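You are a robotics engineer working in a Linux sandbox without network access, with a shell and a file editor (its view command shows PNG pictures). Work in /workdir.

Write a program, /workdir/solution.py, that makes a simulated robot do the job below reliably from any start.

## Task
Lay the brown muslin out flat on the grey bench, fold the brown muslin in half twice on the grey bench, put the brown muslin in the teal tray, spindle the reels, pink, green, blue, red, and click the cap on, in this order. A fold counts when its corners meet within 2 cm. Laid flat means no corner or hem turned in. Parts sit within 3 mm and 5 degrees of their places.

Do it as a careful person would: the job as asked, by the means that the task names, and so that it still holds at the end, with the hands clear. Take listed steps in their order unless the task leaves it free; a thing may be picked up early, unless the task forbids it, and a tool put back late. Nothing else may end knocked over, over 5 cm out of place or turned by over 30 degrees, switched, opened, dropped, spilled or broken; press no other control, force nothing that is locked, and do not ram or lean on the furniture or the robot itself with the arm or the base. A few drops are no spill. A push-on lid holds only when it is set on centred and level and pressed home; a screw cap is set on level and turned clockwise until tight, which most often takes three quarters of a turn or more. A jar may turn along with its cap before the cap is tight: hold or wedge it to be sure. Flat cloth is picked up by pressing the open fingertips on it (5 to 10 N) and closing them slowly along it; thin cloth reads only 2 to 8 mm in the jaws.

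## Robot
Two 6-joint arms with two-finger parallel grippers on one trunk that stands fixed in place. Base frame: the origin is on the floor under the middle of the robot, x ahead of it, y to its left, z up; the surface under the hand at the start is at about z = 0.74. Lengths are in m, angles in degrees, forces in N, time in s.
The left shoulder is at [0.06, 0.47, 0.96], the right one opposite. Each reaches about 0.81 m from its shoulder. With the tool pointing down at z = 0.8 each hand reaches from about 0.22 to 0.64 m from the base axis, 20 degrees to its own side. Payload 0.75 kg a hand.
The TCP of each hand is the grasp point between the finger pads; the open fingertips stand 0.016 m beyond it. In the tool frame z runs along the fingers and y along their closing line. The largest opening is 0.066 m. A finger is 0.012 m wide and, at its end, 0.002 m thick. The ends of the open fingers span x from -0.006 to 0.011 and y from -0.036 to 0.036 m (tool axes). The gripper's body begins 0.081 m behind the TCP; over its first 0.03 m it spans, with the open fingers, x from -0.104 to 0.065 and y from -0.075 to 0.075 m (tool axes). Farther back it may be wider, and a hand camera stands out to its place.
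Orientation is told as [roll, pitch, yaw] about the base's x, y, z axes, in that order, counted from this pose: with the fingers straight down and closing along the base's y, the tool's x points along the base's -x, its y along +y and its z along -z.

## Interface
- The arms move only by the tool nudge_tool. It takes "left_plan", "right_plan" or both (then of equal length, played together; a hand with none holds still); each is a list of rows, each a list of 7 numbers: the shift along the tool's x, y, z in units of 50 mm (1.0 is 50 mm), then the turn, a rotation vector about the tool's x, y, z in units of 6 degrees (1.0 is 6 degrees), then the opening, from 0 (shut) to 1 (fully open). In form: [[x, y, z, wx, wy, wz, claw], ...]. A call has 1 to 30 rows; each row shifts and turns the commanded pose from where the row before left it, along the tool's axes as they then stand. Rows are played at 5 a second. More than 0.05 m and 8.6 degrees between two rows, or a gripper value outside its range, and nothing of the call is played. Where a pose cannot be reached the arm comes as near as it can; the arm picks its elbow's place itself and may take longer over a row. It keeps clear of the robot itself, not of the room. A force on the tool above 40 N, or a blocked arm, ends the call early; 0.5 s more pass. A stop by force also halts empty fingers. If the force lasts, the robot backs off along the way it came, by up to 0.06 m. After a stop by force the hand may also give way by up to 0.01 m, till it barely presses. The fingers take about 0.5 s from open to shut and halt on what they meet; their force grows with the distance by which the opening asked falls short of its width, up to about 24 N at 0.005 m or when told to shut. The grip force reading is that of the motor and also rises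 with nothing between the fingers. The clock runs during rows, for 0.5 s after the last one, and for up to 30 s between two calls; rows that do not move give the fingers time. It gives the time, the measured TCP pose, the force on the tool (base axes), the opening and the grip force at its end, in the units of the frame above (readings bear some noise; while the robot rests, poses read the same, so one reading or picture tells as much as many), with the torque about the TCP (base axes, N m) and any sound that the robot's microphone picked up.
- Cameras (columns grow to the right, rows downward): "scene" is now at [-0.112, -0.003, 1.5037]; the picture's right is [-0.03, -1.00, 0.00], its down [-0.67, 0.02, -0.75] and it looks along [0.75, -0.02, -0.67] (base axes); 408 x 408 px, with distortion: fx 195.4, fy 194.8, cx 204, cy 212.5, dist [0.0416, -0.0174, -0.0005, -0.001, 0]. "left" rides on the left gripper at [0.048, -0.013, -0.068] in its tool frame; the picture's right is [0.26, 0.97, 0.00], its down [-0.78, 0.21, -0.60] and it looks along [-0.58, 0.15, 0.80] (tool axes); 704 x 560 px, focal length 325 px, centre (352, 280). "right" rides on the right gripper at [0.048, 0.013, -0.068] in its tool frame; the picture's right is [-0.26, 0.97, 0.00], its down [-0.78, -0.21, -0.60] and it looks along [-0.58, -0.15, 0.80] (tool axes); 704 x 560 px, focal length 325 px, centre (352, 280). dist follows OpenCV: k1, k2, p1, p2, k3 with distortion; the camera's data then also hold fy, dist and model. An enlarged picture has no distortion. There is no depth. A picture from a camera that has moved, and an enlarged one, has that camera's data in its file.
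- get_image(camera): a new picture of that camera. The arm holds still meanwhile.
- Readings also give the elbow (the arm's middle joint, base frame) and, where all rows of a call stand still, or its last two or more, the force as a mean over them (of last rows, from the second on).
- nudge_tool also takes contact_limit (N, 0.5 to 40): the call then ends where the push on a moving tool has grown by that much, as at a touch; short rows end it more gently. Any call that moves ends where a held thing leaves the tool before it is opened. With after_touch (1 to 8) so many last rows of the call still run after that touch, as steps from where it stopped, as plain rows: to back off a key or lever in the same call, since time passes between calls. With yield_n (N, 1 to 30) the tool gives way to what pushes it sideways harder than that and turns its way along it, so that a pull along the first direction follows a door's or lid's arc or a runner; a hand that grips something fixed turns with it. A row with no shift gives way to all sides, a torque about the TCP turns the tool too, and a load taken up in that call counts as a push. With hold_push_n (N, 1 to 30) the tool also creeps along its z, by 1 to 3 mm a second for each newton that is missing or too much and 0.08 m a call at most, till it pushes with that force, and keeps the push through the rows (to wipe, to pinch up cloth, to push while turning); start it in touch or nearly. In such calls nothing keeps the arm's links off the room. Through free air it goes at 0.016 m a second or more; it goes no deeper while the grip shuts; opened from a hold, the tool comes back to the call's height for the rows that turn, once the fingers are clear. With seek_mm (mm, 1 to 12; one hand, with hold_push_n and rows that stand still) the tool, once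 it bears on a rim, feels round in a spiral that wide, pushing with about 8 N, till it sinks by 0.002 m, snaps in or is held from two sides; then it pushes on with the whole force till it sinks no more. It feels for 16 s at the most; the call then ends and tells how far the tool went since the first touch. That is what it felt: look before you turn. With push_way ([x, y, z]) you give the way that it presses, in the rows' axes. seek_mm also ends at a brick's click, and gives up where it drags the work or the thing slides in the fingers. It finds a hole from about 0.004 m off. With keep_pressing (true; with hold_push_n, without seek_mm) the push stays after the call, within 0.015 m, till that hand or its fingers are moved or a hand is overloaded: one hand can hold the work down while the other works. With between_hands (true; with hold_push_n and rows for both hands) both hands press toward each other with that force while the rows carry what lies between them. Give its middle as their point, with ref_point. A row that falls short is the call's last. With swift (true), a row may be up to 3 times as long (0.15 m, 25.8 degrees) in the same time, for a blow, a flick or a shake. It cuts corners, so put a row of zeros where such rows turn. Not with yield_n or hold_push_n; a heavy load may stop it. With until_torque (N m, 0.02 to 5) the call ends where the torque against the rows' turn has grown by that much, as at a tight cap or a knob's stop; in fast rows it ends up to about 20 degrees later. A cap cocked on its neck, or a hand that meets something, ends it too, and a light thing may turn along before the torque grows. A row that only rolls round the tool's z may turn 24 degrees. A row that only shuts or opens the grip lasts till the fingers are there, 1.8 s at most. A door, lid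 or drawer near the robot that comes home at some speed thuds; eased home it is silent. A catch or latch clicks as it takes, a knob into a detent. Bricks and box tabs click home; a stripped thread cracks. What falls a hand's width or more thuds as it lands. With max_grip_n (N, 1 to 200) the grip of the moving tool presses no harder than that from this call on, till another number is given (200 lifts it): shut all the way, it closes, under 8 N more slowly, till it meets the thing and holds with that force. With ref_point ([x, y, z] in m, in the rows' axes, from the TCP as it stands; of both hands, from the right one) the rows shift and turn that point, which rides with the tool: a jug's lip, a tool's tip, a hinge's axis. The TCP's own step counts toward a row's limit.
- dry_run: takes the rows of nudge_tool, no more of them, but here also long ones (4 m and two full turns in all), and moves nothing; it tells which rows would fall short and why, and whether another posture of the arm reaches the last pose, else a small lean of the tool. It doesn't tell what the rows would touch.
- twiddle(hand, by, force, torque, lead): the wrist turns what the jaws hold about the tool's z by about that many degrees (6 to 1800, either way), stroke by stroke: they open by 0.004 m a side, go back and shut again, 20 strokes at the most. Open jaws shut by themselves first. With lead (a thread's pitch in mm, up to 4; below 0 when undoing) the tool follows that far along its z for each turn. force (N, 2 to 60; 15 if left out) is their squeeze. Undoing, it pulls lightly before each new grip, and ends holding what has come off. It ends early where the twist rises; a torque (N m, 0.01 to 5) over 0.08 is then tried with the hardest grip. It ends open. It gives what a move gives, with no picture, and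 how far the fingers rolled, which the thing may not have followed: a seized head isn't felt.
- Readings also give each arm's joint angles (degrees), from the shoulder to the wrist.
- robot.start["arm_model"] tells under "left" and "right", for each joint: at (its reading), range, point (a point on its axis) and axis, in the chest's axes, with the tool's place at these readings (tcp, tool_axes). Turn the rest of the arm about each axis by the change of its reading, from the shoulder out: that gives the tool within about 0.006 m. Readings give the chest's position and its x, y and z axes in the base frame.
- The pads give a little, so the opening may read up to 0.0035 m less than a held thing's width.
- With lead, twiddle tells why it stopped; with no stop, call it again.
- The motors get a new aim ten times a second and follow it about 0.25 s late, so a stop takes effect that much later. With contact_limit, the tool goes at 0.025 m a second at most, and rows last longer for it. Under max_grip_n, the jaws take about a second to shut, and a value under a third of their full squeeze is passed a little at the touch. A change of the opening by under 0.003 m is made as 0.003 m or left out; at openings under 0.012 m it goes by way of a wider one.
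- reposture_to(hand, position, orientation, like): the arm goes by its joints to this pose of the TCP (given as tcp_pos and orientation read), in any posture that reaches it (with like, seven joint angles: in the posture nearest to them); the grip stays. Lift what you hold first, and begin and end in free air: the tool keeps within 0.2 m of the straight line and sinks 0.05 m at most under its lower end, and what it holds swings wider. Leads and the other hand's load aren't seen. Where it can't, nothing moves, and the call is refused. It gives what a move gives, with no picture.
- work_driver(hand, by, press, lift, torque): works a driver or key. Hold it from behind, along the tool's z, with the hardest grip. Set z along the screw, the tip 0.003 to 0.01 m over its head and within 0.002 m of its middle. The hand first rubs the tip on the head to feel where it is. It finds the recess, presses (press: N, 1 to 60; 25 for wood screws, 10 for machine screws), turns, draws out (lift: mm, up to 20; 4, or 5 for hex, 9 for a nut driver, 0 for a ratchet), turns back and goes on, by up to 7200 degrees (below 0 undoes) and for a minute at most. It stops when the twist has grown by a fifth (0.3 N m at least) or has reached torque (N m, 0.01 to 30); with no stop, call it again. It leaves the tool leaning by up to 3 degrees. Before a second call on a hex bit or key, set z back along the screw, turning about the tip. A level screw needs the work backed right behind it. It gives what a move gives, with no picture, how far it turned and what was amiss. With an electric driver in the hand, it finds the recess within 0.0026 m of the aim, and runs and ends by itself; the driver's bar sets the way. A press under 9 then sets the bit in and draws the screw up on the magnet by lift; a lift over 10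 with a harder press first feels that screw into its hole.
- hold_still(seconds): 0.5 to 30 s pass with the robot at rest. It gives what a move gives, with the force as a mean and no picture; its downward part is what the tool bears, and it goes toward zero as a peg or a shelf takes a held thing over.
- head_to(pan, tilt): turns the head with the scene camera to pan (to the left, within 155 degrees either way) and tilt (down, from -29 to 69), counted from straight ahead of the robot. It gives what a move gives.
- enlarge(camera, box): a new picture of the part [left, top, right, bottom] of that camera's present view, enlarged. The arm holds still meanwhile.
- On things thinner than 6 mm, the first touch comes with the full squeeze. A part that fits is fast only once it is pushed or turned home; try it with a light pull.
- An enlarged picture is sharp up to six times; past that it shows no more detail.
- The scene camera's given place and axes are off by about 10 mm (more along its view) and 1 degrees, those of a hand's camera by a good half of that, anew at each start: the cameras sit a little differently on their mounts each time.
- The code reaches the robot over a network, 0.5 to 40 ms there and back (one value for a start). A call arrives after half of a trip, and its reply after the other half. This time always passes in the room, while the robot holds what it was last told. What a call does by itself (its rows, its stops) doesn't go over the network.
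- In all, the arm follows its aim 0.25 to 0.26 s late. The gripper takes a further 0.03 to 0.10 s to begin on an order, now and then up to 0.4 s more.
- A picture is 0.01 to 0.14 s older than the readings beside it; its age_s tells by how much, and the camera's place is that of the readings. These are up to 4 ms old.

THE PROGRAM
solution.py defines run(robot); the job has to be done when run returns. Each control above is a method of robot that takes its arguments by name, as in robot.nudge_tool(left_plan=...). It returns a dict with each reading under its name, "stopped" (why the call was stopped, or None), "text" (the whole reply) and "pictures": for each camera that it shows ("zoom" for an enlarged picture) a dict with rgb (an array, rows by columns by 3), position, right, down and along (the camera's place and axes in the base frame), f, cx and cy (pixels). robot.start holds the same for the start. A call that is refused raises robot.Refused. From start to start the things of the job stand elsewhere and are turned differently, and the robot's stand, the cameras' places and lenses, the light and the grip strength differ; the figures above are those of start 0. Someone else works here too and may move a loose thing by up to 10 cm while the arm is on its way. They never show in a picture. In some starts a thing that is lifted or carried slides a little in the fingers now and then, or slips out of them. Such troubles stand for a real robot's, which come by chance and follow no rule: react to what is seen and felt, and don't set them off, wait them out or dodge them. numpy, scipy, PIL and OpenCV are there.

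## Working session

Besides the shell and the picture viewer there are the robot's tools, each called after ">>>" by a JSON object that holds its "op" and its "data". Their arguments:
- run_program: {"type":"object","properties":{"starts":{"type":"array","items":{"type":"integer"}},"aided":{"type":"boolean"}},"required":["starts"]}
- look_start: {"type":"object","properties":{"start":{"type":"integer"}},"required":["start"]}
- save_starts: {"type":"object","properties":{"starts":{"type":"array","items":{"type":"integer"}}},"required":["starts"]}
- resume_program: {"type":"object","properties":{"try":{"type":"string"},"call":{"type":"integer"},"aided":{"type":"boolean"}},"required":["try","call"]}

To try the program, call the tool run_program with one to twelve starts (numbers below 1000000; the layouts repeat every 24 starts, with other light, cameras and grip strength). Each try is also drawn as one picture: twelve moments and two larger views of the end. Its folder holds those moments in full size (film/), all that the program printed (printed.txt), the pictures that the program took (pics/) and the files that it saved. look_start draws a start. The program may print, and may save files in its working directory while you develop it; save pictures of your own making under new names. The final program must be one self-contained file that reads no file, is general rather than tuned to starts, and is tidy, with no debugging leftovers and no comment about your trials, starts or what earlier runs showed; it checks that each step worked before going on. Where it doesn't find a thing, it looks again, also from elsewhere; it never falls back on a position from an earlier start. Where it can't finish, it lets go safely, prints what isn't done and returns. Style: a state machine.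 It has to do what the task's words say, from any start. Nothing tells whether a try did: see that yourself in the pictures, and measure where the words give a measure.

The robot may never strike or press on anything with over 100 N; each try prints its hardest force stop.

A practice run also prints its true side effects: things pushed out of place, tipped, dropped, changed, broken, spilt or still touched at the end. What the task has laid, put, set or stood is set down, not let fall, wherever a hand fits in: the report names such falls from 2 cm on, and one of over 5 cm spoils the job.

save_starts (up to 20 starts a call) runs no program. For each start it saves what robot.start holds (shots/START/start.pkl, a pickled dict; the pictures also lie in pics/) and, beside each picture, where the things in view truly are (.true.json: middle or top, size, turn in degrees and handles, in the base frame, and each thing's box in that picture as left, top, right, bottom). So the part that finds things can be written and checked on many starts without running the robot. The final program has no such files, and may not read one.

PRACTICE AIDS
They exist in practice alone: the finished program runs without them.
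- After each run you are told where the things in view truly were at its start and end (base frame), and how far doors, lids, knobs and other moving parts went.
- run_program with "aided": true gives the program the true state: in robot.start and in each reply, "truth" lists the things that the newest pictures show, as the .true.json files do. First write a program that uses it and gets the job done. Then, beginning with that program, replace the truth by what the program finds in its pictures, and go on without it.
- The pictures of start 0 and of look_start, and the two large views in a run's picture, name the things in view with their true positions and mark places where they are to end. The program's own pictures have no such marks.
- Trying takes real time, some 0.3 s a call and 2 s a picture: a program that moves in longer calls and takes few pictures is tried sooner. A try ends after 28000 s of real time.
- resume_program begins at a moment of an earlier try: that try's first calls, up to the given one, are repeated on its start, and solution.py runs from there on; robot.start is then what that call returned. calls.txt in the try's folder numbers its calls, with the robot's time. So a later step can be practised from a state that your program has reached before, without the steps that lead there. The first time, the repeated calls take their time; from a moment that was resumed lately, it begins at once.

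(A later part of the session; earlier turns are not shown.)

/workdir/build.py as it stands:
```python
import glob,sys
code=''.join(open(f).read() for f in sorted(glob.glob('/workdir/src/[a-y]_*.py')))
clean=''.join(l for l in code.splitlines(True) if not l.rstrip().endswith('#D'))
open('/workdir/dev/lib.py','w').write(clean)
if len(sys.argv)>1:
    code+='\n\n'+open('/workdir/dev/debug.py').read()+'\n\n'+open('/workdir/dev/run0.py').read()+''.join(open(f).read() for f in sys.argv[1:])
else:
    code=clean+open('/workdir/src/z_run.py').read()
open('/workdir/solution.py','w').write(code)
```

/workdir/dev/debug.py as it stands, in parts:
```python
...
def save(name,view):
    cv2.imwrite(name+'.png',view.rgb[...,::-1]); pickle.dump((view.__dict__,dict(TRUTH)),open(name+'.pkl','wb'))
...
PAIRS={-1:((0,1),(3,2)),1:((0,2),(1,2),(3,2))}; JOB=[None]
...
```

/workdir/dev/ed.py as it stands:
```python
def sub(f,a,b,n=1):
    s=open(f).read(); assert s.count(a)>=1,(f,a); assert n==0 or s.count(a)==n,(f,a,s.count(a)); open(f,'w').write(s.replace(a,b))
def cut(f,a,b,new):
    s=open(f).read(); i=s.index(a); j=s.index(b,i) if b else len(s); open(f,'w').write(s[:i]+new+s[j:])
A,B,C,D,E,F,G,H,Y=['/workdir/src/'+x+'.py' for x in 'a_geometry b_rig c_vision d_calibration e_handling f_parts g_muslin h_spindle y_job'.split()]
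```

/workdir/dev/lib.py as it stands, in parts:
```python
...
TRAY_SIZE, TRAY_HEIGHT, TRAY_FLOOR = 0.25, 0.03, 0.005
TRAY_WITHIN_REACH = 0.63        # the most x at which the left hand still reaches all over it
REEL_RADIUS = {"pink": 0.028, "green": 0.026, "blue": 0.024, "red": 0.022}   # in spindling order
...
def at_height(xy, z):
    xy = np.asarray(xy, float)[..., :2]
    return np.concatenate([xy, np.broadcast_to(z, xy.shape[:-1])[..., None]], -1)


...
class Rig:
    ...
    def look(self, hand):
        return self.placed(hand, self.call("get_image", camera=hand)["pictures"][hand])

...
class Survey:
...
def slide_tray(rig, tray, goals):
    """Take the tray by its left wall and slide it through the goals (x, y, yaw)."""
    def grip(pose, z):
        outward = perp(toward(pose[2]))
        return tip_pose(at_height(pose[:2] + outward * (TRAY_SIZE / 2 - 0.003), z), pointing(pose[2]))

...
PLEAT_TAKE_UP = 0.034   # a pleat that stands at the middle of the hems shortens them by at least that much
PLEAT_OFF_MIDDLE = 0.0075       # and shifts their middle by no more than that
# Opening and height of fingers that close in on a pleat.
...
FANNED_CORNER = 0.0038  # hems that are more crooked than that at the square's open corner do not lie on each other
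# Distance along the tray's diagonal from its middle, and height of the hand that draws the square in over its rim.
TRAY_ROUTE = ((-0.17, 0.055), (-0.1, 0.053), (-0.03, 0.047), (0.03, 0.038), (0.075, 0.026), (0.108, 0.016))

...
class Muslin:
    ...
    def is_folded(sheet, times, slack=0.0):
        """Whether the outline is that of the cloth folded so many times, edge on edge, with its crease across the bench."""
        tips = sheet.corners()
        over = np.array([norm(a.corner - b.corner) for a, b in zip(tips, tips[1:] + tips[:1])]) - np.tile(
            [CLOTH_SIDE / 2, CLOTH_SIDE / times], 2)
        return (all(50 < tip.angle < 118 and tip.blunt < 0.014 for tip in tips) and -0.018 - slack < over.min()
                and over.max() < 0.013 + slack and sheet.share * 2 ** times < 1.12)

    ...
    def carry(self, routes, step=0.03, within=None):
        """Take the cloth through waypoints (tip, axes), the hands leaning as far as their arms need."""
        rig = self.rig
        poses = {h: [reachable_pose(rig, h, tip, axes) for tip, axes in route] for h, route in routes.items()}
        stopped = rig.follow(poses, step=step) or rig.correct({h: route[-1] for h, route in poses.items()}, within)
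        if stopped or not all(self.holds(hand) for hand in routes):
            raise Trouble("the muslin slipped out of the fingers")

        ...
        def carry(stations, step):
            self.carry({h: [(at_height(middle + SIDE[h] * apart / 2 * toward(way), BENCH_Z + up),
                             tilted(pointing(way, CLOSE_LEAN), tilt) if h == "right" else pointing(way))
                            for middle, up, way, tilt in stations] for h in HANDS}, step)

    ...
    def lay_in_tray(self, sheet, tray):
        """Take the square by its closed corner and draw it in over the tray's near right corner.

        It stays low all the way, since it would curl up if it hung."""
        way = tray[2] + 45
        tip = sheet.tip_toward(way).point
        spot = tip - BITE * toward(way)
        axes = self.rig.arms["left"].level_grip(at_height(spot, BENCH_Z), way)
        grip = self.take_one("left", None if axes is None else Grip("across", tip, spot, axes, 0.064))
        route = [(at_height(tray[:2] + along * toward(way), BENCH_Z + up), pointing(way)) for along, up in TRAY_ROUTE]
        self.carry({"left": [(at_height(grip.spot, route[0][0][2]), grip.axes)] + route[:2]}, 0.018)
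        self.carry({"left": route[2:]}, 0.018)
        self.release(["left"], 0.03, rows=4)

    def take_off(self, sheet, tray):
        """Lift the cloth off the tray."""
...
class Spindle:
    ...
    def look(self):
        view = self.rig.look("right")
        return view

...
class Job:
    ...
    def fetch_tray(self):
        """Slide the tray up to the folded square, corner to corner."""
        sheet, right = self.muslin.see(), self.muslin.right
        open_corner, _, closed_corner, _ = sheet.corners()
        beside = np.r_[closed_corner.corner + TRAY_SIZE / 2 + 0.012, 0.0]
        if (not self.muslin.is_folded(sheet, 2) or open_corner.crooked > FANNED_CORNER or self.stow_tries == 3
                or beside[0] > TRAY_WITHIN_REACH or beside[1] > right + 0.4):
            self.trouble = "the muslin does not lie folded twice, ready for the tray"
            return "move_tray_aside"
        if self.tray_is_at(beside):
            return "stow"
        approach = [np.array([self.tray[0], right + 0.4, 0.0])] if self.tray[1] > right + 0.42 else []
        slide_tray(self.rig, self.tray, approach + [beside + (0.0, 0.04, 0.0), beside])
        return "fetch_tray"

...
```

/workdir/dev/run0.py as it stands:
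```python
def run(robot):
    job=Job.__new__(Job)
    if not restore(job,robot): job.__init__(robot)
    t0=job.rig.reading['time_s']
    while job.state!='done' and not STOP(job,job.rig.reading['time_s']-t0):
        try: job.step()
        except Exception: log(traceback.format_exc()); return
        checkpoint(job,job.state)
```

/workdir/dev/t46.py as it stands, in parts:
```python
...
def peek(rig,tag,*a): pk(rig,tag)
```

```bash
cd /workdir; python - <<'EOF'
import cv2,numpy as np,glob
d='/workdir/runs/179_start12/'
fs=[d+f for f in ('g366.png','g371.png','g379.png','s420.png')]+sorted(glob.glob(d+'g43*.png'))+[d+'s444.png']
print(fs)
ims=[cv2.resize(cv2.imread(f),(440,400)) for f in fs][:8]
while len(ims)<8: ims.append(np.zeros_like(ims[0]))
cv2.imwrite('/workdir/view/a.png',np.vstack([np.hstack(ims[:4]),np.hstack(ims[4:])]))
EOF
tail -50 runs/179_start12/calls.txt | cut -c1-150 | sed -n 1,32p
```

```text
['/workdir/runs/179_start12/g366.png', '/workdir/runs/179_start12/g371.png', '/workdir/runs/179_start12/g379.png', '/workdir/runs/179_start12/s420.png', '/workdir/runs/179_start12/g431.png', '/workdir/runs/179_start12/g435.png', '/workdir/runs/179_start12/s444.png']
395 620.7 s nudge_tool
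396 621.4 s nudge_tool
397 622.2 s nudge_tool
398 623.3 s nudge_tool
399 624.5 s nudge_tool
400 631.1 s nudge_tool
401 632.3 s nudge_tool
402 633.3 s nudge_tool
403 634.4 s nudge_tool
404 637.2 s nudge_tool
405 637.2 s enlarge
406 637.3 s enlarge
407 640.6 s nudge_tool
408 641.3 s nudge_tool
409 642.1 s nudge_tool
410 642.8 s nudge_tool
411 644.0 s nudge_tool
412 645.4 s nudge_tool
413 647.3 s nudge_tool
414 648.0 s nudge_tool
415 649.0 s nudge_tool
416 650.1 s nudge_tool
417 652.9 s nudge_tool
418 652.9 s enlarge
419 653.0 s enlarge
420 653.2 s enlarge
421 656.5 s nudge_tool
422 656.5 s get_image
423 657.8 s nudge_tool
424 658.5 s nudge_tool
425 659.4 s nudge_tool
426 660.2 s nudge_tool
```

View /workdir/view/a.png

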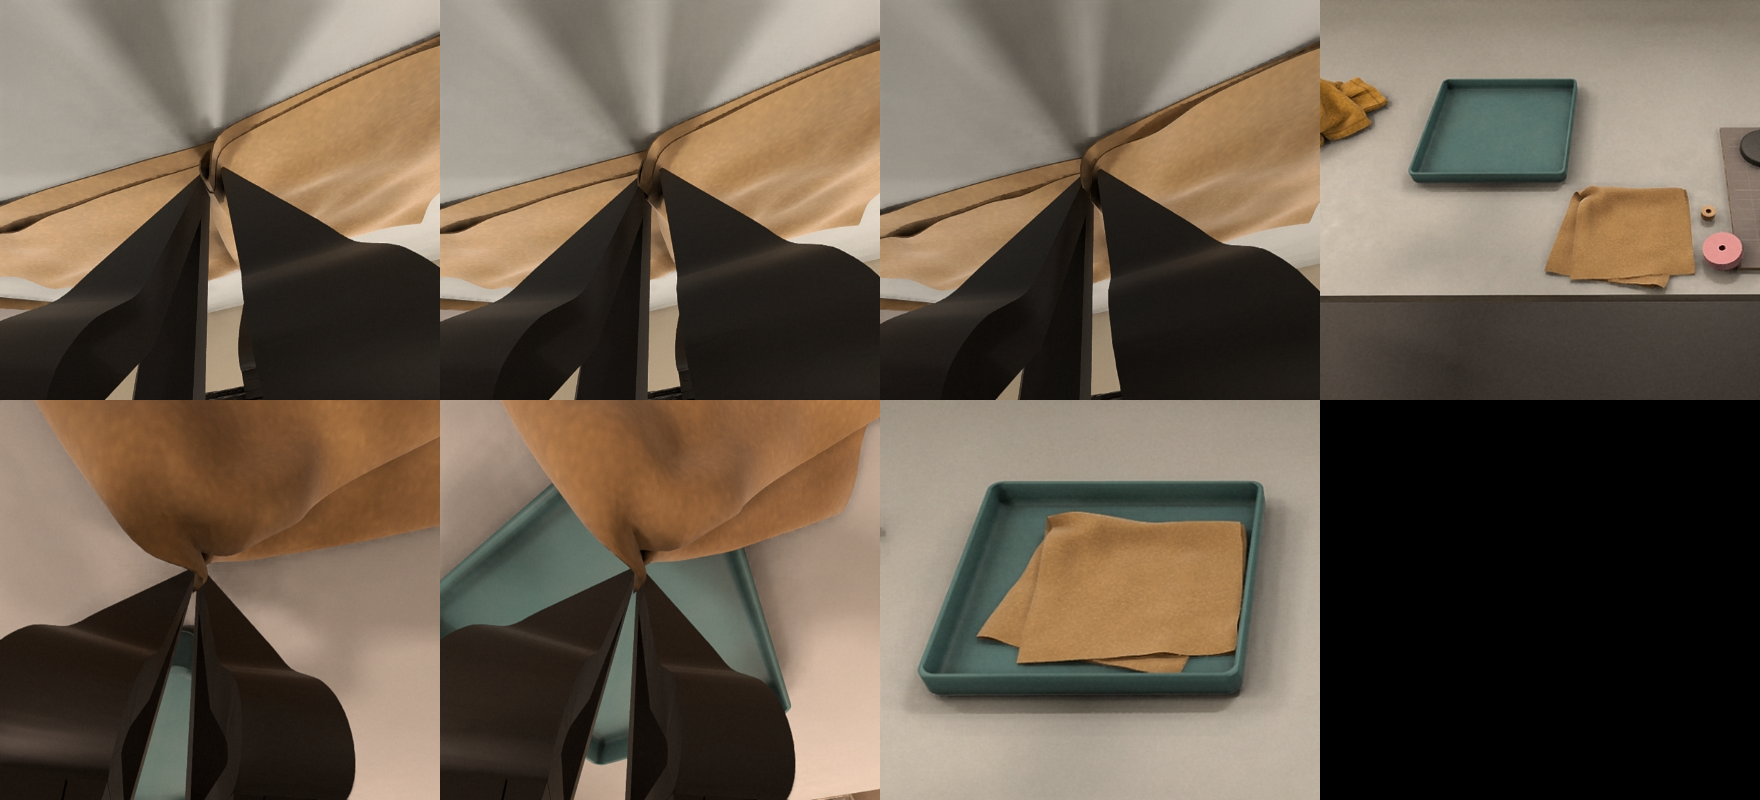

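```bash
cd /workdir; cat > /tmp/k3.py <<'EOF'
exec(open('/workdir/dev/ed.py').read())
sub(G,'TRAY_ROUTE = ((-0.17, 0.055), (-0.1, 0.053), (-0.03, 0.047), (0.03, 0.038), (0.075, 0.026), (0.108, 0.016))','TRAY_ROUTE = ((-0.1, 0.054), (-0.03, 0.047), (0.03, 0.038), (0.08, 0.026), (0.12, 0.016))')
sub(G,'''        self.carry({"left": [(at_height(grip.spot, route[0][0][2]), grip.axes)] + route[:2]}, 0.018)
        peek(self.rig, 'rim', PAIRS[1]); save(f'g{self.rig.ncall:03d}', self.rig.look('left'))  #D
        self.carry({"left": route[2:]}, 0.018)
        peek(self.rig, 'in', PAIRS[1])  #D
''','''        self.carry({"left": [(at_height(grip.spot, route[0][0][2]), grip.axes)] + route}, 0.018)
''')
sub(G,'PLEAT_OFF_MIDDLE = 0.0075 ','PLEAT_OFF_MIDDLE = 0.006  ')
sub(A,'TRAY_WITHIN_REACH = 0.63 ','TRAY_WITHIN_REACH = 0.61 ')
cut(Y,'''        beside = np.r_[closed''','''            self.trouble = "the muslin does not lie folded twice, ready''','''        x, y = closed_corner.corner + TRAY_SIZE / 2 + 0.016
        beside = np.array([min(x, TRAY_WITHIN_REACH), y, 0.0])
        if (not self.muslin.is_folded(sheet, 2) or open_corner.crooked > FANNED_CORNER or self.stow_tries == 3
                or x > TRAY_WITHIN_REACH + 0.07 or y > right + 0.4):
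''')
sub(Y,'''        approach = [np.array([self.tray[0], right + 0.4, 0.0])] if self.tray[1] > right + 0.42 else []
        slide_tray(self.rig, self.tray, approach + [beside + (0.0, 0.04, 0.0), beside])''','''        approach = [np.array([self.tray[0], right + 0.4, 0.0]), beside + (0.0, 0.03, 0.0)] if self.tray[1] > right + 0.42 else []
        slide_tray(self.rig, self.tray, approach + [beside])''')
EOF
python /tmp/k3.py; cat dev/tl.sh; bash dev/tl.sh 175 2>&1 | cut -c1-900
```

```text
for s in $(ls -d runs/$1_start* | sort -V); do echo "${s#runs/} $(grep -E "== checkpoint|TROUBLE|Traceback" $s/log.txt | awk '/TROUBLE/{printf "[!%s] ", substr($0,9,60); next} /Traceback/{printf "[CRASH] "; next} {printf "%s@%d ", $4, $5}' | sed 's/move_tray_aside/mta/g; s/thread_reel/tr/g; s/check_reel/cr/g; s/mta@[0-9]* spread/sp/g; s/overhang/oh/g; s/triangle/tri/g; s/gripped[23]*@[0-9]* //g')"; done
175_start25 mta@66 sp@89 tri@149 sp@183 oh@214 sp@239 fold_once@239 [!fold_once the muslin no longer lies flat] spread@240 fold_once@240 [!fold_once the muslin no longer lies flat] spread@241 oh@278 sp@302 fold_once@302 fold_twice@345 neaten@393 fetch_tray@393 fetch_tray@410 stow@410 check_tray@445 mta@445 mta@490 sp@506 [!spread the muslin slipped out of the fingers] spread@615 
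175_start30 mta@67 sp@89 tri@150 sp@194 oh@232 sp@256 fold_once@256 fold_twice@301 neaten@350 fetch_tray@350 fetch_tray@367 stow@367 check_tray@405 mta@405 mta@461 sp@477 tri@543 mta@578 
175_start31 mta@65 sp@89 tri@160 sp@196 oh@239 sp@264 fold_once@264 fold_twice@304 neaten@356 fetch_tray@356 fetch_tray@372 stow@372 check_tray@411 mta@411 mta@447 sp@464 [!spread the muslin does not trail out] spread@599 
175_start34 mta@67 sp@87 tri@144 sp@179 oh@222 sp@246 fold_once@246 fold_twice@289 [!fold_twice the fingers did not catch all layers] spread@341 [!spread the fingers did not catch the top layer] spread@392 [!spread the fingers did not catch the top layer] spread@435 tri@504 sp@538 mta@590 
175_start36 mta@66 sp@91 tri@147 sp@185 oh@225 sp@248 sp@297 oh@332 sp@356 fold_once@356 fold_twice@400 neaten@449 fetch_tray@449 fetch_tray@468 stow@468 check_tray@512 mta@512 mta@548 
175_start37 mta@66 mta@112 sp@129 tri@192 [!spread the other hand is in the way] spread@203 tri@264 sp@301 oh@339 sp@362 oh@402 [!spread the muslin has not opened out] spread@416 tri@483 sp@517 tri@573 [!spread the muslin is out of reach] spread@585 
175_start38 mta@66 mta@104 sp@120 tri@181 mta@217 mta@258 sp@276 tri@369 [!spread the other hand is in the way] spread@380 tri@449 sp@498 tri@581 mta@616 
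175_start40 mta@66 sp@88 tri@144 sp@182 oh@218 sp@241 fold_once@241 fold_twice@283 neaten@332 fetch_tray@332 fetch_tray@349 stow@349 check_tray@386 mta@386 mta@425 sp@443 tri@545 mta@580 
175_start41 mta@67 mta@112 sp@131 tri@197 sp@234 sp@284 sp@327 sp@378 tri@441 sp@477 tri@539 mta@574 
175_start42 mta@66 sp@87 tri@154 [!spread the other hand is in the way] spread@175 tri@242 sp@282 oh@318 sp@342 fold_once@342 fold_twice@386 [!fold_twice the fingers did not catch all layers] spread@439 [!spread the fingers did not catch the top layer] spread@500 [!spread the fingers did not catch the top layer] spread@576 
175_start43 mta@66 [!mta the muslin is not where it was seen] mta@94 [!mta the muslin is not where it was seen] mta@105 [!mta the muslin is not where it was seen] mta@116 mta@156 sp@174 tri@274 sp@313 tri@376 sp@416 oh@456 sp@480 fold_once@480 fold_twice@522 neaten@585 fetch_tray@585 mta@585 
175_start44 mta@66 mta@122 sp@138 tri@239 sp@279 tri@334 sp@378 oh@411 sp@435 fold_once@435 fold_twice@476 neaten@532 fetch_tray@564 mta@564 
```

```bash
cd /workdir; cat > dev/t68.py <<'EOF'
def STOP(job,t): return t>445 or job.state=='find_spindle' or (t>275 and job.state in ('spread','move_tray_aside') and job.muslin.moves[-1:]!=['flat']) or (t>325 and job.state in ('spread','move_tray_aside','fold_once'))
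EOF
python build.py dev/t68.py; python dev/names.py; rm -rf /tmp/src_180; cp -r src /tmp/src_180; sed -n '/def fetch_tray/,/def stow/p' solution.py
```

```text
UNUSED _copy
UNUSED persistent_id
UNUSED persistent_load
UNUSED reducer_override
    def fetch_tray(self):
        """Slide the tray up to the folded square, corner to corner."""
        sheet, right = self.muslin.see(), self.muslin.right
        open_corner, _, closed_corner, _ = sheet.corners()
        x, y = closed_corner.corner + TRAY_SIZE / 2 + 0.016
        beside = np.array([min(x, TRAY_WITHIN_REACH), y, 0.0])
        if (not self.muslin.is_folded(sheet, 2) or open_corner.crooked > FANNED_CORNER or self.stow_tries == 3
                or x > TRAY_WITHIN_REACH + 0.07 or y > right + 0.4):
            self.trouble = "the muslin does not lie folded twice, ready for the tray"
            return "move_tray_aside"
        if self.tray_is_at(beside):
            return "stow"
        approach = [np.array([self.tray[0], right + 0.4, 0.0]), beside + (0.0, 0.03, 0.0)] if self.tray[1] > right + 0.42 else []
        slide_tray(self.rig, self.tray, approach + [beside])
        return "fetch_tray"

    def stow(self):
```

>>> {"op": "run_program", "data": {"starts": [24,25,29,30,31,32,34,35,36,40,42,46], "aided": true}}

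```text
start 24: the program ran to its end; ended at 285 s after 173 calls; force stops 0; side effects: ck tray was pushed out of place; picture: runs/180_start24/film.png
truly, at the start (base frame, m): brown muslin middle [0.532, -0.039, 0.761], its own corners [[0.489, -0.046, 0.741], [0.537, -0.135, 0.744], [0.537, 0.036, 0.764], [0.536, 0.086, 0.741]], 18% lying open; grey bench top [0.68, 0.035, 0.74], turned -90.0 degrees; tray top [0.504, 0.28, 0.745], turned -84.0 degrees; pink lace reel middle [0.429, -0.33, 0.76], turned 25.0 degrees; green lace reel middle [0.359, -0.155, 0.756], turned -7.0 degrees; blue lace reel middle [0.46, -0.222, 0.76], turned -90.0 degrees; red lace reel middle [0.305, -0.319, 0.756], turned -143.0 degrees; wooden end cap middle [0.639, -0.286, 0.748], turned 97.0 degrees; small project board middle [0.47, -0.27, 0.744], turned -90.0 degrees; reel spindle middle [0.56, -0.245, 0.805], turned -90.0 degrees
truly, at the end (base frame, m): brown muslin middle [0.503, 0.129, 0.742], its own corners [[0.565, 0.317, 0.744], [0.532, -0.025, 0.755], [0.374, -0.064, 0.741], [0.343, 0.285, 0.76]], 74% lying open; grey bench top [0.68, 0.035, 0.74], turned -90.0 degrees; tray top [0.414, 0.569, 0.745], turned -89.0 degrees; pink lace reel middle [0.429, -0.33, 0.76], turned 25.0 degrees; green lace reel middle [0.359, -0.155, 0.756], turned -7.0 degrees; blue lace reel middle [0.46, -0.222, 0.76], turned -90.0 degrees; red lace reel middle [0.305, -0.319, 0.756], turned -143.0 degrees; teal tray middle [0.414, 0.569, 0.755], turned -89.0 degrees; small project board middle [0.47, -0.27, 0.744], turned -90.0 degrees; reel spindle middle [0.56, -0.245, 0.805], turned -90.0 degrees; yellow t-shirt middle [0.643, 0.549, 0.772], its own corners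 (two of the hem, then the upper outer ends) [[0.564, 0.545, 0.741], [0.636, 0.553, 0.741], [0.692, 0.451, 0.741], [0.588, 0.626, 0.741]], the middle of its top edge [0.727, 0.527, 0.745], 20% lying open

start 25: the program ran to its end; ended at 333 s after 193 calls; force stops 0; side effects: ck tray was pushed out of place; picture: runs/180_start25/film.png
truly, at the start (base frame, m): brown muslin middle [0.48, 0.016, 0.76], its own corners [[0.443, -0.01, 0.741], [0.496, -0.1, 0.745], [0.476, 0.095, 0.772], [0.447, 0.132, 0.742]], 20% lying open; grey bench top [0.68, 0.035, 0.74], turned -90.0 degrees; tray top [0.506, 0.293, 0.745], turned -91.0 degrees; pink lace reel middle [0.473, -0.341, 0.76], turned 76.0 degrees; green lace reel middle [0.354, -0.195, 0.76], turned -47.0 degrees; blue lace reel middle [0.304, -0.316, 0.756], turned -174.0 degrees; red lace reel middle [0.383, -0.383, 0.756], turned 93.0 degrees; wooden end cap middle [0.519, -0.163, 0.751], turned 178.0 degrees; small project board middle [0.47, -0.27, 0.744], turned -90.0 degrees; reel spindle middle [0.56, -0.245, 0.805], turned -90.0 degrees
truly, at the end (base frame, m): brown muslin middle [0.52, 0.07, 0.759], its own corners [[0.555, 0.122, 0.741], [0.511, 0.034, 0.766], [0.511, 0.01, 0.749], [0.489, -0.01, 0.744]], 15% lying open; grey bench top [0.68, 0.035, 0.74], turned -90.0 degrees; tray top [0.417, 0.57, 0.745], turned -90.0 degrees; pink lace reel middle [0.473, -0.341, 0.76], turned 76.0 degrees; green lace reel middle [0.354, -0.195, 0.76], turned -47.0 degrees; blue lace reel middle [0.304, -0.316, 0.756], turned -174.0 degrees; red lace reel middle [0.383, -0.383, 0.756], turned 93.0 degrees; wooden end cap middle [0.519, -0.163, 0.751], turned 178.0 degrees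; teal tray middle [0.417, 0.57, 0.755], turned -90.0 degrees; small project board middle [0.47, -0.27, 0.744], turned -90.0 degrees; reel spindle middle [0.56, -0.245, 0.805], turned -90.0 degrees; yellow t-shirt middle [0.643, 0.549, 0.772], its own corners (two of the hem, then the upper outer ends) [[0.564, 0.545, 0.741], [0.636, 0.553, 0.741], [0.692, 0.451, 0.741], [0.588, 0.626, 0.741]], the middle of its top edge [0.727, 0.527, 0.745], 20% lying open

start 29: the program ran to its end; ended at 394 s after 261 calls; force stops 1, the hardest at 42 N; side effects: ck tray was pushed out of place; picture: runs/180_start29/film.png
truly, at the start (base frame, m): brown muslin middle [0.541, 0.033, 0.766], its own corners [[0.498, 0.031, 0.741], [0.522, -0.075, 0.743], [0.528, 0.096, 0.784], [0.606, 0.15, 0.741]], 18% lying open; tray top [0.406, 0.294, 0.745], turned -93.0 degrees; pink lace reel middle [0.419, -0.328, 0.757], turned -125.0 degrees; green lace reel middle [0.293, -0.109, 0.756], turned -21.0 degrees; blue lace reel middle [0.497, -0.281, 0.76], turned -89.0 degrees; red lace reel middle [0.326, -0.219, 0.76], turned 47.0 degrees; wooden end cap middle [0.431, -0.112, 0.751], turned -144.0 degrees; small project board middle [0.42, -0.22, 0.744], turned -90.0 degrees; reel spindle middle [0.51, -0.195, 0.805], turned -90.0 degrees; teal tray middle [0.406, 0.294, 0.755], turned -93.0 degrees
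truly, at the end (base frame, m): brown muslin middle [0.339, 0.025, 0.743], its own corners [[0.261, -0.07, 0.745], [0.247, -0.044, 0.741], [0.25, -0.045, 0.741], [0.279, -0.077, 0.752]], 28% lying open; grey bench top [0.63, 0.085, 0.74], turned -90.0 degrees; tray top [0.37, 0.613, 0.745], turned -90.0 degrees; pink lace reel middle [0.419, -0.328, 0.757], turned -125.0 degrees; green lace reel middle [0.293, -0.109, 0.756], turned -21.0 degrees; blue lace reel middle [0.497, -0.281, 0.76], turned -89.0 degrees; red lace reel middle [0.326, -0.219, 0.76], turned 47.0 degrees; wooden end cap middle [0.431, -0.112, 0.751], turned -144.0 degrees; teal tray middle [0.37, 0.613, 0.755], turned -90.0 degrees; small project board middle [0.42, -0.22, 0.744], turned -90.0 degrees; reel spindle middle [0.51, -0.195, 0.805], turned -90.0 degrees; yellow t-shirt middle [0.593, 0.599, 0.772], its own corners (two of the hem, then the upper outer ends) [[0.514, 0.595, 0.741], [0.586, 0.603, 0.741], [0.642, 0.501, 0.741], [0.538, 0.676, 0.741]], the middle of its top edge [0.677, 0.577, 0.745], 20% lying open

start 30: the program ran to its end; ended at 410 s after 234 calls; force stops 0; side effects: ck tray was pushed out of place; picture: runs/180_start30/film.png
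truly, at the start (base frame, m): brown muslin middle [0.471, -0.005, 0.76], its own corners [[0.436, 0.01, 0.741], [0.426, -0.118, 0.742], [0.465, 0.052, 0.764], [0.549, 0.134, 0.741]], 23% lying open; grey bench top [0.68, 0.035, 0.74], turned -90.0 degrees; tray top [0.457, 0.343, 0.745], turned -86.0 degrees; pink lace reel middle [0.308, -0.251, 0.757], turned -164.0 degrees; green lace reel middle [0.35, -0.157, 0.756], turned -19.0 degrees; blue lace reel middle [0.469, -0.185, 0.76], turned 165.0 degrees; red lace reel middle [0.4, -0.252, 0.76], turned 3.0 degrees; wooden end cap middle [0.396, -0.362, 0.757], turned -49.0 degrees; small project board middle [0.47, -0.27, 0.744], turned -90.0 degrees; reel spindle middle [0.56, -0.245, 0.805], turned -90.0 degrees; teal tray middle [0.457, 0.343, 0.755], turned -86.0 degrees
truly, at the end (base frame, m): brown muslin middle [0.495, 0.14, 0.743], its own corners [[0.567, -0.033, 0.743], [0.561, 0.309, 0.742], [0.321, 0.313, 0.742], [0.366, -0.04, 0.741]], 75% lying open; grey bench top [0.68, 0.035, 0.74], turned -90.0 degrees; tray top [0.417, 0.572, 0.745], turned -89.0 degrees; pink lace reel middle [0.308, -0.251, 0.757], turned -164.0 degrees; green lace reel middle [0.35, -0.157, 0.756], turned -19.0 degrees; blue lace reel middle [0.469, -0.185, 0.76], turned 165.0 degrees; red lace reel middle [0.4, -0.252, 0.76], turned 3.0 degrees; wooden end cap middle [0.396, -0.362, 0.757], turned -49.0 degrees; teal tray middle [0.417, 0.572, 0.755], turned -89.0 degrees; small project board middle [0.47, -0.27, 0.744], turned -90.0 degrees; reel spindle middle [0.56, -0.245, 0.805], turned -90.0 degrees; yellow t-shirt middle [0.643, 0.549, 0.772], its own corners (two of the hem, then the upper outer ends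) [[0.564, 0.545, 0.741], [0.636, 0.553, 0.741], [0.692, 0.451, 0.741], [0.588, 0.626, 0.741]], the middle of its top edge [0.727, 0.527, 0.745], 20% lying open

start 31: the program ran to its end; ended at 441 s after 289 calls; force stops 0; side effects: none; picture: runs/180_start31/film.png
truly, at the start (base frame, m): brown muslin middle [0.558, -0.026, 0.764], its own corners [[0.521, -0.032, 0.741], [0.589, -0.116, 0.747], [0.533, 0.034, 0.784], [0.508, 0.091, 0.741]], 18% lying open; grey bench top [0.68, 0.035, 0.74], turned -90.0 degrees; tray top [0.477, 0.278, 0.745], turned -99.0 degrees; pink lace reel middle [0.453, -0.347, 0.76], turned 80.0 degrees; green lace reel middle [0.328, -0.155, 0.756], turned -33.0 degrees; blue lace reel middle [0.612, -0.324, 0.76], turned 91.0 degrees; red lace reel middle [0.31, -0.372, 0.757], turned 111.0 degrees; wooden end cap middle [0.449, -0.158, 0.748], turned -96.0 degrees; small project board middle [0.47, -0.27, 0.744], turned -90.0 degrees; reel spindle middle [0.56, -0.245, 0.805], turned -90.0 degrees; teal tray middle [0.477, 0.278, 0.755], turned -99.0 degrees
truly, at the end (base frame, m): brown muslin middle [0.472, 0.268, 0.749], its own corners [[0.376, 0.194, 0.75], [0.378, 0.201, 0.747], [0.377, 0.194, 0.746], [0.381, 0.195, 0.758]], 25% lying open; grey bench top [0.68, 0.035, 0.74], turned -90.0 degrees; tray top [0.476, 0.277, 0.745], turned -99.0 degrees; pink lace reel middle [0.453, -0.347, 0.76], turned 80.0 degrees; green lace reel middle [0.328, -0.155, 0.756], turned -33.0 degrees; blue lace reel middle [0.612, -0.324, 0.76], turned 91.0 degrees; red lace reel middle [0.31, -0.372, 0.757], turned 111.0 degrees; wooden end cap middle [0.449, -0.158, 0.748], turned -96.0 degrees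; small project board middle [0.47, -0.27, 0.744], turned -90.0 degrees; reel spindle middle [0.56, -0.245, 0.805], turned -90.0 degrees; teal tray middle [0.476, 0.277, 0.755], turned -99.0 degrees; yellow t-shirt middle [0.643, 0.549, 0.772], its own corners (two of the hem, then the upper outer ends) [[0.564, 0.545, 0.741], [0.636, 0.553, 0.741], [0.692, 0.451, 0.741], [0.588, 0.626, 0.741]], the middle of its top edge [0.727, 0.527, 0.745], 20% lying open

start 32: the program ran to its end; ended at 312 s after 198 calls; force stops 0; side effects: ck tray was pushed out of place; picture: runs/180_start32/film.png
truly, at the start (base frame, m): brown muslin middle [0.5, 0.088, 0.761], its own corners [[0.469, 0.075, 0.741], [0.523, -0.005, 0.75], [0.485, 0.158, 0.772], [0.481, 0.207, 0.741]], 19% lying open; grey bench top [0.63, 0.085, 0.74], turned -90.0 degrees; tray top [0.391, 0.362, 0.745], turned -84.0 degrees; pink lace reel middle [0.415, -0.268, 0.76], turned -90.0 degrees; green lace reel middle [0.316, -0.11, 0.757], turned -166.0 degrees; blue lace reel middle [0.402, -0.182, 0.76], turned 150.0 degrees; red lace reel middle [0.319, -0.295, 0.76], turned -139.0 degrees; wooden end cap middle [0.381, -0.333, 0.748], turned -90.0 degrees; small project board middle [0.42, -0.22, 0.744], turned -90.0 degrees; reel spindle middle [0.51, -0.195, 0.805], turned -90.0 degrees
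truly, at the end (base frame, m): brown muslin middle [0.424, 0.102, 0.742], its own corners [[0.345, 0.28, 0.741], [0.35, -0.068, 0.741], [0.349, -0.075, 0.743], [0.347, 0.273, 0.755]], 49% lying open; grey bench top [0.63, 0.085, 0.74], turned -90.0 degrees; tray top [0.367, 0.623, 0.745], turned -89.0 degrees; pink lace reel middle [0.415, -0.268, 0.76], turned -90.0 degrees; green lace reel middle [0.316, -0.11, 0.757], turned -166.0 degrees; blue lace reel middle [0.402, -0.182, 0.76], turned 150.0 degrees; red lace reel middle [0.319, -0.295, 0.76], turned -139.0 degrees; wooden end cap middle [0.381, -0.333, 0.748], turned -90.0 degrees; teal tray middle [0.367, 0.623, 0.755], turned -89.0 degrees; small project board middle [0.42, -0.22, 0.744], turned -90.0 degrees; reel spindle middle [0.51, -0.195, 0.805], turned -90.0 degrees; yellow t-shirt middle [0.593, 0.6, 0.772], its own corners (two of the hem, then the upper outer ends) [[0.514, 0.596, 0.741], [0.586, 0.603, 0.741], [0.642, 0.501, 0.741], [0.538, 0.676, 0.741]], the middle of its top edge [0.677, 0.577, 0.745], 20% lying open

start 34: the program ran to its end; ended at 290 s after 176 calls; force stops 0; side effects: ck tray was pushed out of place; picture: runs/180_start34/film.png
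truly, at the start (base frame, m): brown muslin middle [0.487, -0.021, 0.762], its own corners [[0.445, -0.031, 0.741], [0.497, -0.125, 0.753], [0.475, 0.052, 0.773], [0.453, 0.102, 0.741]], 18% lying open; grey bench top [0.68, 0.035, 0.74], turned -90.0 degrees; tray top [0.443, 0.359, 0.745], turned -84.0 degrees; pink lace reel middle [0.483, -0.353, 0.76], turned -169.0 degrees; green lace reel middle [0.309, -0.229, 0.757], turned -21.0 degrees; blue lace reel middle [0.462, -0.165, 0.757], turned -96.0 degrees; red lace reel middle [0.38, -0.345, 0.76], turned 31.0 degrees; wooden end cap middle [0.405, -0.193, 0.757], turned -166.0 degrees; small project board middle [0.47, -0.27, 0.744], turned -90.0 degrees; reel spindle middle [0.56, -0.245, 0.805], turned -90.0 degrees; teal tray middle [0.443, 0.359, 0.755], turned -84.0 degrees
truly, at the end (base frame, m): brown muslin middle [0.514, 0.142, 0.743], its own corners [[0.372, 0.328, 0.741], [0.364, -0.026, 0.744], [0.532, -0.037, 0.742], [0.543, 0.304, 0.751]], 71% lying open; grey bench top [0.68, 0.035, 0.74], turned -90.0 degrees; tray top [0.42, 0.57, 0.745], turned -90.0 degrees; pink lace reel middle [0.483, -0.353, 0.76], turned -169.0 degrees; green lace reel middle [0.309, -0.229, 0.757], turned -21.0 degrees; blue lace reel middle [0.462, -0.165, 0.757], turned -96.0 degrees; red lace reel middle [0.38, -0.345, 0.76], turned 31.0 degrees; wooden end cap middle [0.405, -0.193, 0.757], turned -166.0 degrees; teal tray middle [0.42, 0.57, 0.755], turned -90.0 degrees; small project board middle [0.47, -0.27, 0.744], turned -90.0 degrees; reel spindle middle [0.56, -0.245, 0.805], turned -90.0 degrees; yellow t-shirt middle [0.643, 0.55, 0.772], its own corners (two of the hem, then the upper outer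 ends) [[0.565, 0.546, 0.741], [0.636, 0.553, 0.741], [0.692, 0.451, 0.741], [0.588, 0.627, 0.741]], the middle of its top edge [0.727, 0.527, 0.745], 20% lying open

start 35: the program ran to its end; ended at 461 s after 313 calls; force stops 0; side effects: none; picture: runs/180_start35/film.png
truly, at the start (base frame, m): brown muslin middle [0.569, -0.014, 0.763], its own corners [[0.536, -0.027, 0.741], [0.582, -0.119, 0.761], [0.543, 0.045, 0.779], [0.559, 0.116, 0.741]], 18% lying open; grey bench top [0.68, 0.035, 0.74], turned -90.0 degrees; tray top [0.429, 0.381, 0.745], turned -89.0 degrees; pink lace reel middle [0.501, -0.349, 0.76], turned 86.0 degrees; green lace reel middle [0.335, -0.231, 0.76], turned -94.0 degrees; blue lace reel middle [0.432, -0.204, 0.76], turned 102.0 degrees; red lace reel middle [0.304, -0.31, 0.756], turned -102.0 degrees; wooden end cap middle [0.42, -0.271, 0.757], turned 124.0 degrees; small project board middle [0.47, -0.27, 0.744], turned -90.0 degrees; reel spindle middle [0.56, -0.245, 0.805], turned -90.0 degrees; teal tray middle [0.429, 0.381, 0.755], turned -89.0 degrees
truly, at the end (base frame, m): brown muslin middle [0.428, 0.372, 0.748], its own corners [[0.345, 0.291, 0.757], [0.341, 0.291, 0.746], [0.338, 0.293, 0.746], [0.339, 0.291, 0.754]], 25% lying open; grey bench top [0.68, 0.035, 0.74], turned -90.0 degrees; tray top [0.431, 0.378, 0.745], turned -89.0 degrees; pink lace reel middle [0.501, -0.349, 0.76], turned 86.0 degrees; green lace reel middle [0.335, -0.231, 0.76], turned -94.0 degrees; blue lace reel middle [0.432, -0.204, 0.76], turned 102.0 degrees; red lace reel middle [0.304, -0.31, 0.756], turned -102.0 degrees; wooden end cap middle [0.42, -0.271, 0.757], turned 124.0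 degrees; small project board middle [0.47, -0.27, 0.744], turned -90.0 degrees; teal tray middle [0.431, 0.378, 0.755], turned -89.0 degrees; reel spindle middle [0.56, -0.245, 0.805], turned -90.0 degrees; yellow t-shirt middle [0.643, 0.55, 0.772], its own corners (two of the hem, then the upper outer ends) [[0.564, 0.546, 0.741], [0.636, 0.553, 0.741], [0.692, 0.451, 0.741], [0.588, 0.627, 0.741]], the middle of its top edge [0.727, 0.527, 0.745], 20% lying open

start 36: the program ran to its end; ended at 355 s after 214 calls; force stops 0; side effects: ck tray was pushed out of place; picture: runs/180_start36/film.png
truly, at the start (base frame, m): brown muslin middle [0.494, 0.033, 0.765], its own corners [[0.455, 0.028, 0.743], [0.511, -0.055, 0.751], [0.499, 0.109, 0.772], [0.479, 0.162, 0.741]], 17% lying open; grey bench top [0.63, 0.085, 0.74], turned -90.0 degrees; tray top [0.469, 0.299, 0.745], turned -88.0 degrees; pink lace reel middle [0.295, -0.105, 0.756], turned 167.0 degrees; green lace reel middle [0.37, -0.334, 0.756], turned 179.0 degrees; blue lace reel middle [0.344, -0.193, 0.76], turned -66.0 degrees; red lace reel middle [0.32, -0.268, 0.76], turned -90.0 degrees; wooden end cap middle [0.37, -0.09, 0.749], turned -159.0 degrees; small project board middle [0.42, -0.22, 0.744], turned -90.0 degrees; reel spindle middle [0.51, -0.195, 0.805], turned -90.0 degrees; teal tray middle [0.469, 0.299, 0.755], turned -88.0 degrees
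truly, at the end (base frame, m): brown muslin middle [0.517, 0.152, 0.748], its own corners [[0.491, 0.222, 0.749], [0.479, -0.013, 0.741], [0.506, 0.314, 0.745], [0.334, 0.197, 0.751]], 34% lying open; grey bench top [0.63, 0.085, 0.74], turned -90.0 degrees; tray top [0.37, 0.621, 0.745], turned -90.0 degrees; pink lace reel middle [0.295, -0.105, 0.756], turned 167.0 degrees; green lace reel middle [0.37, -0.334, 0.756], turned 179.0 degrees; blue lace reel middle [0.344, -0.193, 0.76], turned -66.0 degrees; red lace reel middle [0.32, -0.268, 0.76], turned -90.0 degrees; wooden end cap middle [0.37, -0.09, 0.749], turned -159.0 degrees; teal tray middle [0.37, 0.621, 0.755], turned -90.0 degrees; small project board middle [0.42, -0.22, 0.744], turned -90.0 degrees; reel spindle middle [0.51, -0.195, 0.805], turned -90.0 degrees; yellow t-shirt middle [0.593, 0.6, 0.772], its own corners (two of the hem, then the upper outer ends) [[0.514, 0.596, 0.741], [0.586, 0.603, 0.741], [0.642, 0.501, 0.741], [0.538, 0.677, 0.741]], the middle of its top edge [0.677, 0.577, 0.745], 20% lying open

start 40: the program ran to its end; ended at 288 s after 183 calls; force stops 0; side effects: ck tray was pushed out of place; picture: runs/180_start40/film.png
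truly, at the start (base frame, m): brown muslin middle [0.507, 0.04, 0.765], its own corners [[0.472, 0.026, 0.741], [0.534, -0.045, 0.751], [0.489, 0.104, 0.775], [0.5, 0.169, 0.741]], 18% lying open; grey bench top [0.63, 0.085, 0.74], turned -90.0 degrees; tray top [0.42, 0.323, 0.745], turned -84.0 degrees; pink lace reel middle [0.382, -0.332, 0.757], turned -99.0 degrees; green lace reel middle [0.323, -0.126, 0.76], turned 29.0 degrees; blue lace reel middle [0.413, -0.108, 0.756], turned -99.0 degrees; red lace reel middle [0.32, -0.222, 0.76], turned 176.0 degrees; wooden end cap middle [0.415, -0.243, 0.757], turned 53.0 degrees; small project board middle [0.42, -0.22, 0.744], turned -90.0 degrees; reel spindle middle [0.51, -0.195, 0.805], turned -90.0 degrees; teal tray middle [0.42, 0.323, 0.755], turned -84.0 degrees
truly, at the end (base frame, m): brown muslin middle [0.455, 0.152, 0.742], its own corners [[0.305, 0.335, 0.741], [0.316, -0.01, 0.749], [0.477, -0.026, 0.743], [0.49, 0.321, 0.745]], 72% lying open; grey bench top [0.63, 0.085, 0.74], turned -90.0 degrees; tray top [0.373, 0.62, 0.745], turned -90.0 degrees; pink lace reel middle [0.382, -0.332, 0.757], turned -99.0 degrees; green lace reel middle [0.323, -0.126, 0.76], turned 29.0 degrees; blue lace reel middle [0.413, -0.108, 0.756], turned -99.0 degrees; red lace reel middle [0.32, -0.222, 0.76], turned 176.0 degrees; wooden end cap middle [0.415, -0.243, 0.757], turned 53.0 degrees; teal tray middle [0.373, 0.62, 0.755], turned -90.0 degrees; small project board middle [0.42, -0.22, 0.744], turned -90.0 degrees; reel spindle middle [0.51, -0.195, 0.805], turned -90.0 degrees; yellow t-shirt middle [0.595, 0.611, 0.769], its own corners (two of the hem, then the upper outer ends) [[0.514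, 0.597, 0.742], [0.586, 0.603, 0.741], [0.642, 0.501, 0.741], [0.558, 0.703, 0.741]], the middle of its top edge [0.677, 0.576, 0.745], 21% lying open

start 42: the program ran to its end; ended at 289 s after 182 calls; force stops 0; side effects: ck tray was pushed out of place; picture: runs/180_start42/film.png
truly, at the start (base frame, m): brown muslin middle [0.442, 0.028, 0.764], its own corners [[0.412, 0.024, 0.741], [0.451, -0.078, 0.75], [0.426, 0.111, 0.777], [0.479, 0.165, 0.741]], 15% lying open; grey bench top [0.63, 0.085, 0.74], turned -90.0 degrees; tray top [0.453, 0.354, 0.745], turned -92.0 degrees; pink lace reel middle [0.418, -0.336, 0.756], turned -163.0 degrees; green lace reel middle [0.291, -0.165, 0.76], turned 147.0 degrees; blue lace reel middle [0.373, -0.242, 0.76], turned 72.0 degrees; red lace reel middle [0.301, -0.269, 0.76], turned -107.0 degrees; wooden end cap middle [0.553, -0.289, 0.757], turned -84.0 degrees; small project board middle [0.42, -0.22, 0.744], turned -90.0 degrees; reel spindle middle [0.51, -0.195, 0.805], turned -90.0 degrees
truly, at the end (base frame, m): brown muslin middle [0.493, 0.169, 0.747], its own corners [[0.295, 0.229, 0.757], [0.467, 0.292, 0.741], [0.498, -0.009, 0.753], [0.494, 0.242, 0.756]], 32% lying open; grey bench top [0.63, 0.085, 0.74], turned -90.0 degrees; tray top [0.374, 0.623, 0.745], turned -90.0 degrees; pink lace reel middle [0.418, -0.336, 0.756], turned -163.0 degrees; green lace reel middle [0.291, -0.165, 0.76], turned 147.0 degrees; blue lace reel middle [0.373, -0.242, 0.76], turned 72.0 degrees; red lace reel middle [0.301, -0.269, 0.76], turned -107.0 degrees; teal tray middle [0.374, 0.623, 0.755], turned -90.0 degrees; small project board middle [0.42, -0.22,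 0.744], turned -90.0 degrees; reel spindle middle [0.51, -0.195, 0.805], turned -90.0 degrees; yellow t-shirt middle [0.595, 0.611, 0.769], its own corners (two of the hem, then the upper outer ends) [[0.514, 0.602, 0.742], [0.586, 0.603, 0.741], [0.642, 0.501, 0.741], [0.554, 0.7, 0.741]], the middle of its top edge [0.677, 0.576, 0.745], 21% lying open

start 46: the program ran to its end; ended at 290 s after 178 calls; force stops 0; side effects: ck tray was pushed out of place; picture: runs/180_start46/film.png
truly, at the start (base frame, m): brown muslin middle [0.481, 0.001, 0.76], its own corners [[0.437, 0.002, 0.741], [0.477, -0.096, 0.748], [0.496, 0.067, 0.771], [0.513, 0.142, 0.741]], 20% lying open; grey bench top [0.63, 0.085, 0.74], turned -90.0 degrees; tray top [0.393, 0.35, 0.745], turned -90.0 degrees; pink lace reel middle [0.449, -0.295, 0.76], turned 63.0 degrees; green lace reel middle [0.289, -0.135, 0.76], turned 86.0 degrees; blue lace reel middle [0.412, -0.119, 0.759], turned -94.0 degrees; red lace reel middle [0.275, -0.245, 0.76], turned 149.0 degrees; wooden end cap middle [0.606, -0.256, 0.749], turned -54.0 degrees; small project board middle [0.42, -0.22, 0.744], turned -90.0 degrees; reel spindle middle [0.51, -0.195, 0.805], turned -90.0 degrees; teal tray middle [0.393, 0.35, 0.755], turned -90.0 degrees
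truly, at the end (base frame, m): brown muslin middle [0.467, 0.154, 0.743], its own corners [[0.326, 0.34, 0.741], [0.324, -0.014, 0.746], [0.477, -0.022, 0.741], [0.502, 0.317, 0.752]], 69% lying open; grey bench top [0.63, 0.085, 0.74], turned -90.0 degrees; tray top [0.366, 0.622, 0.745], turned -89.0 degrees; pink lace reel middle [0.449, -0.295, 0.76], turned 63.0 degrees; green lace reel middle [0.289, -0.135, 0.76], turned 86.0 degrees; blue lace reel middle [0.412, -0.119, 0.759], turned -94.0 degrees; red lace reel middle [0.275, -0.245, 0.76], turned 149.0 degrees; teal tray middle [0.366, 0.622, 0.755], turned -89.0 degrees; small project board middle [0.42, -0.22, 0.744], turned -90.0 degrees; reel spindle middle [0.51, -0.195, 0.805], turned -90.0 degrees; yellow t-shirt middle [0.593, 0.6, 0.772], its own corners (two of the hem, then the upper outer ends) [[0.514, 0.595, 0.741], [0.586, 0.603, 0.741], [0.642, 0.501, 0.741], [0.538, 0.676, 0.741]], the middle of its top edge [0.677, 0.577, 0.745], 20% lying open
```

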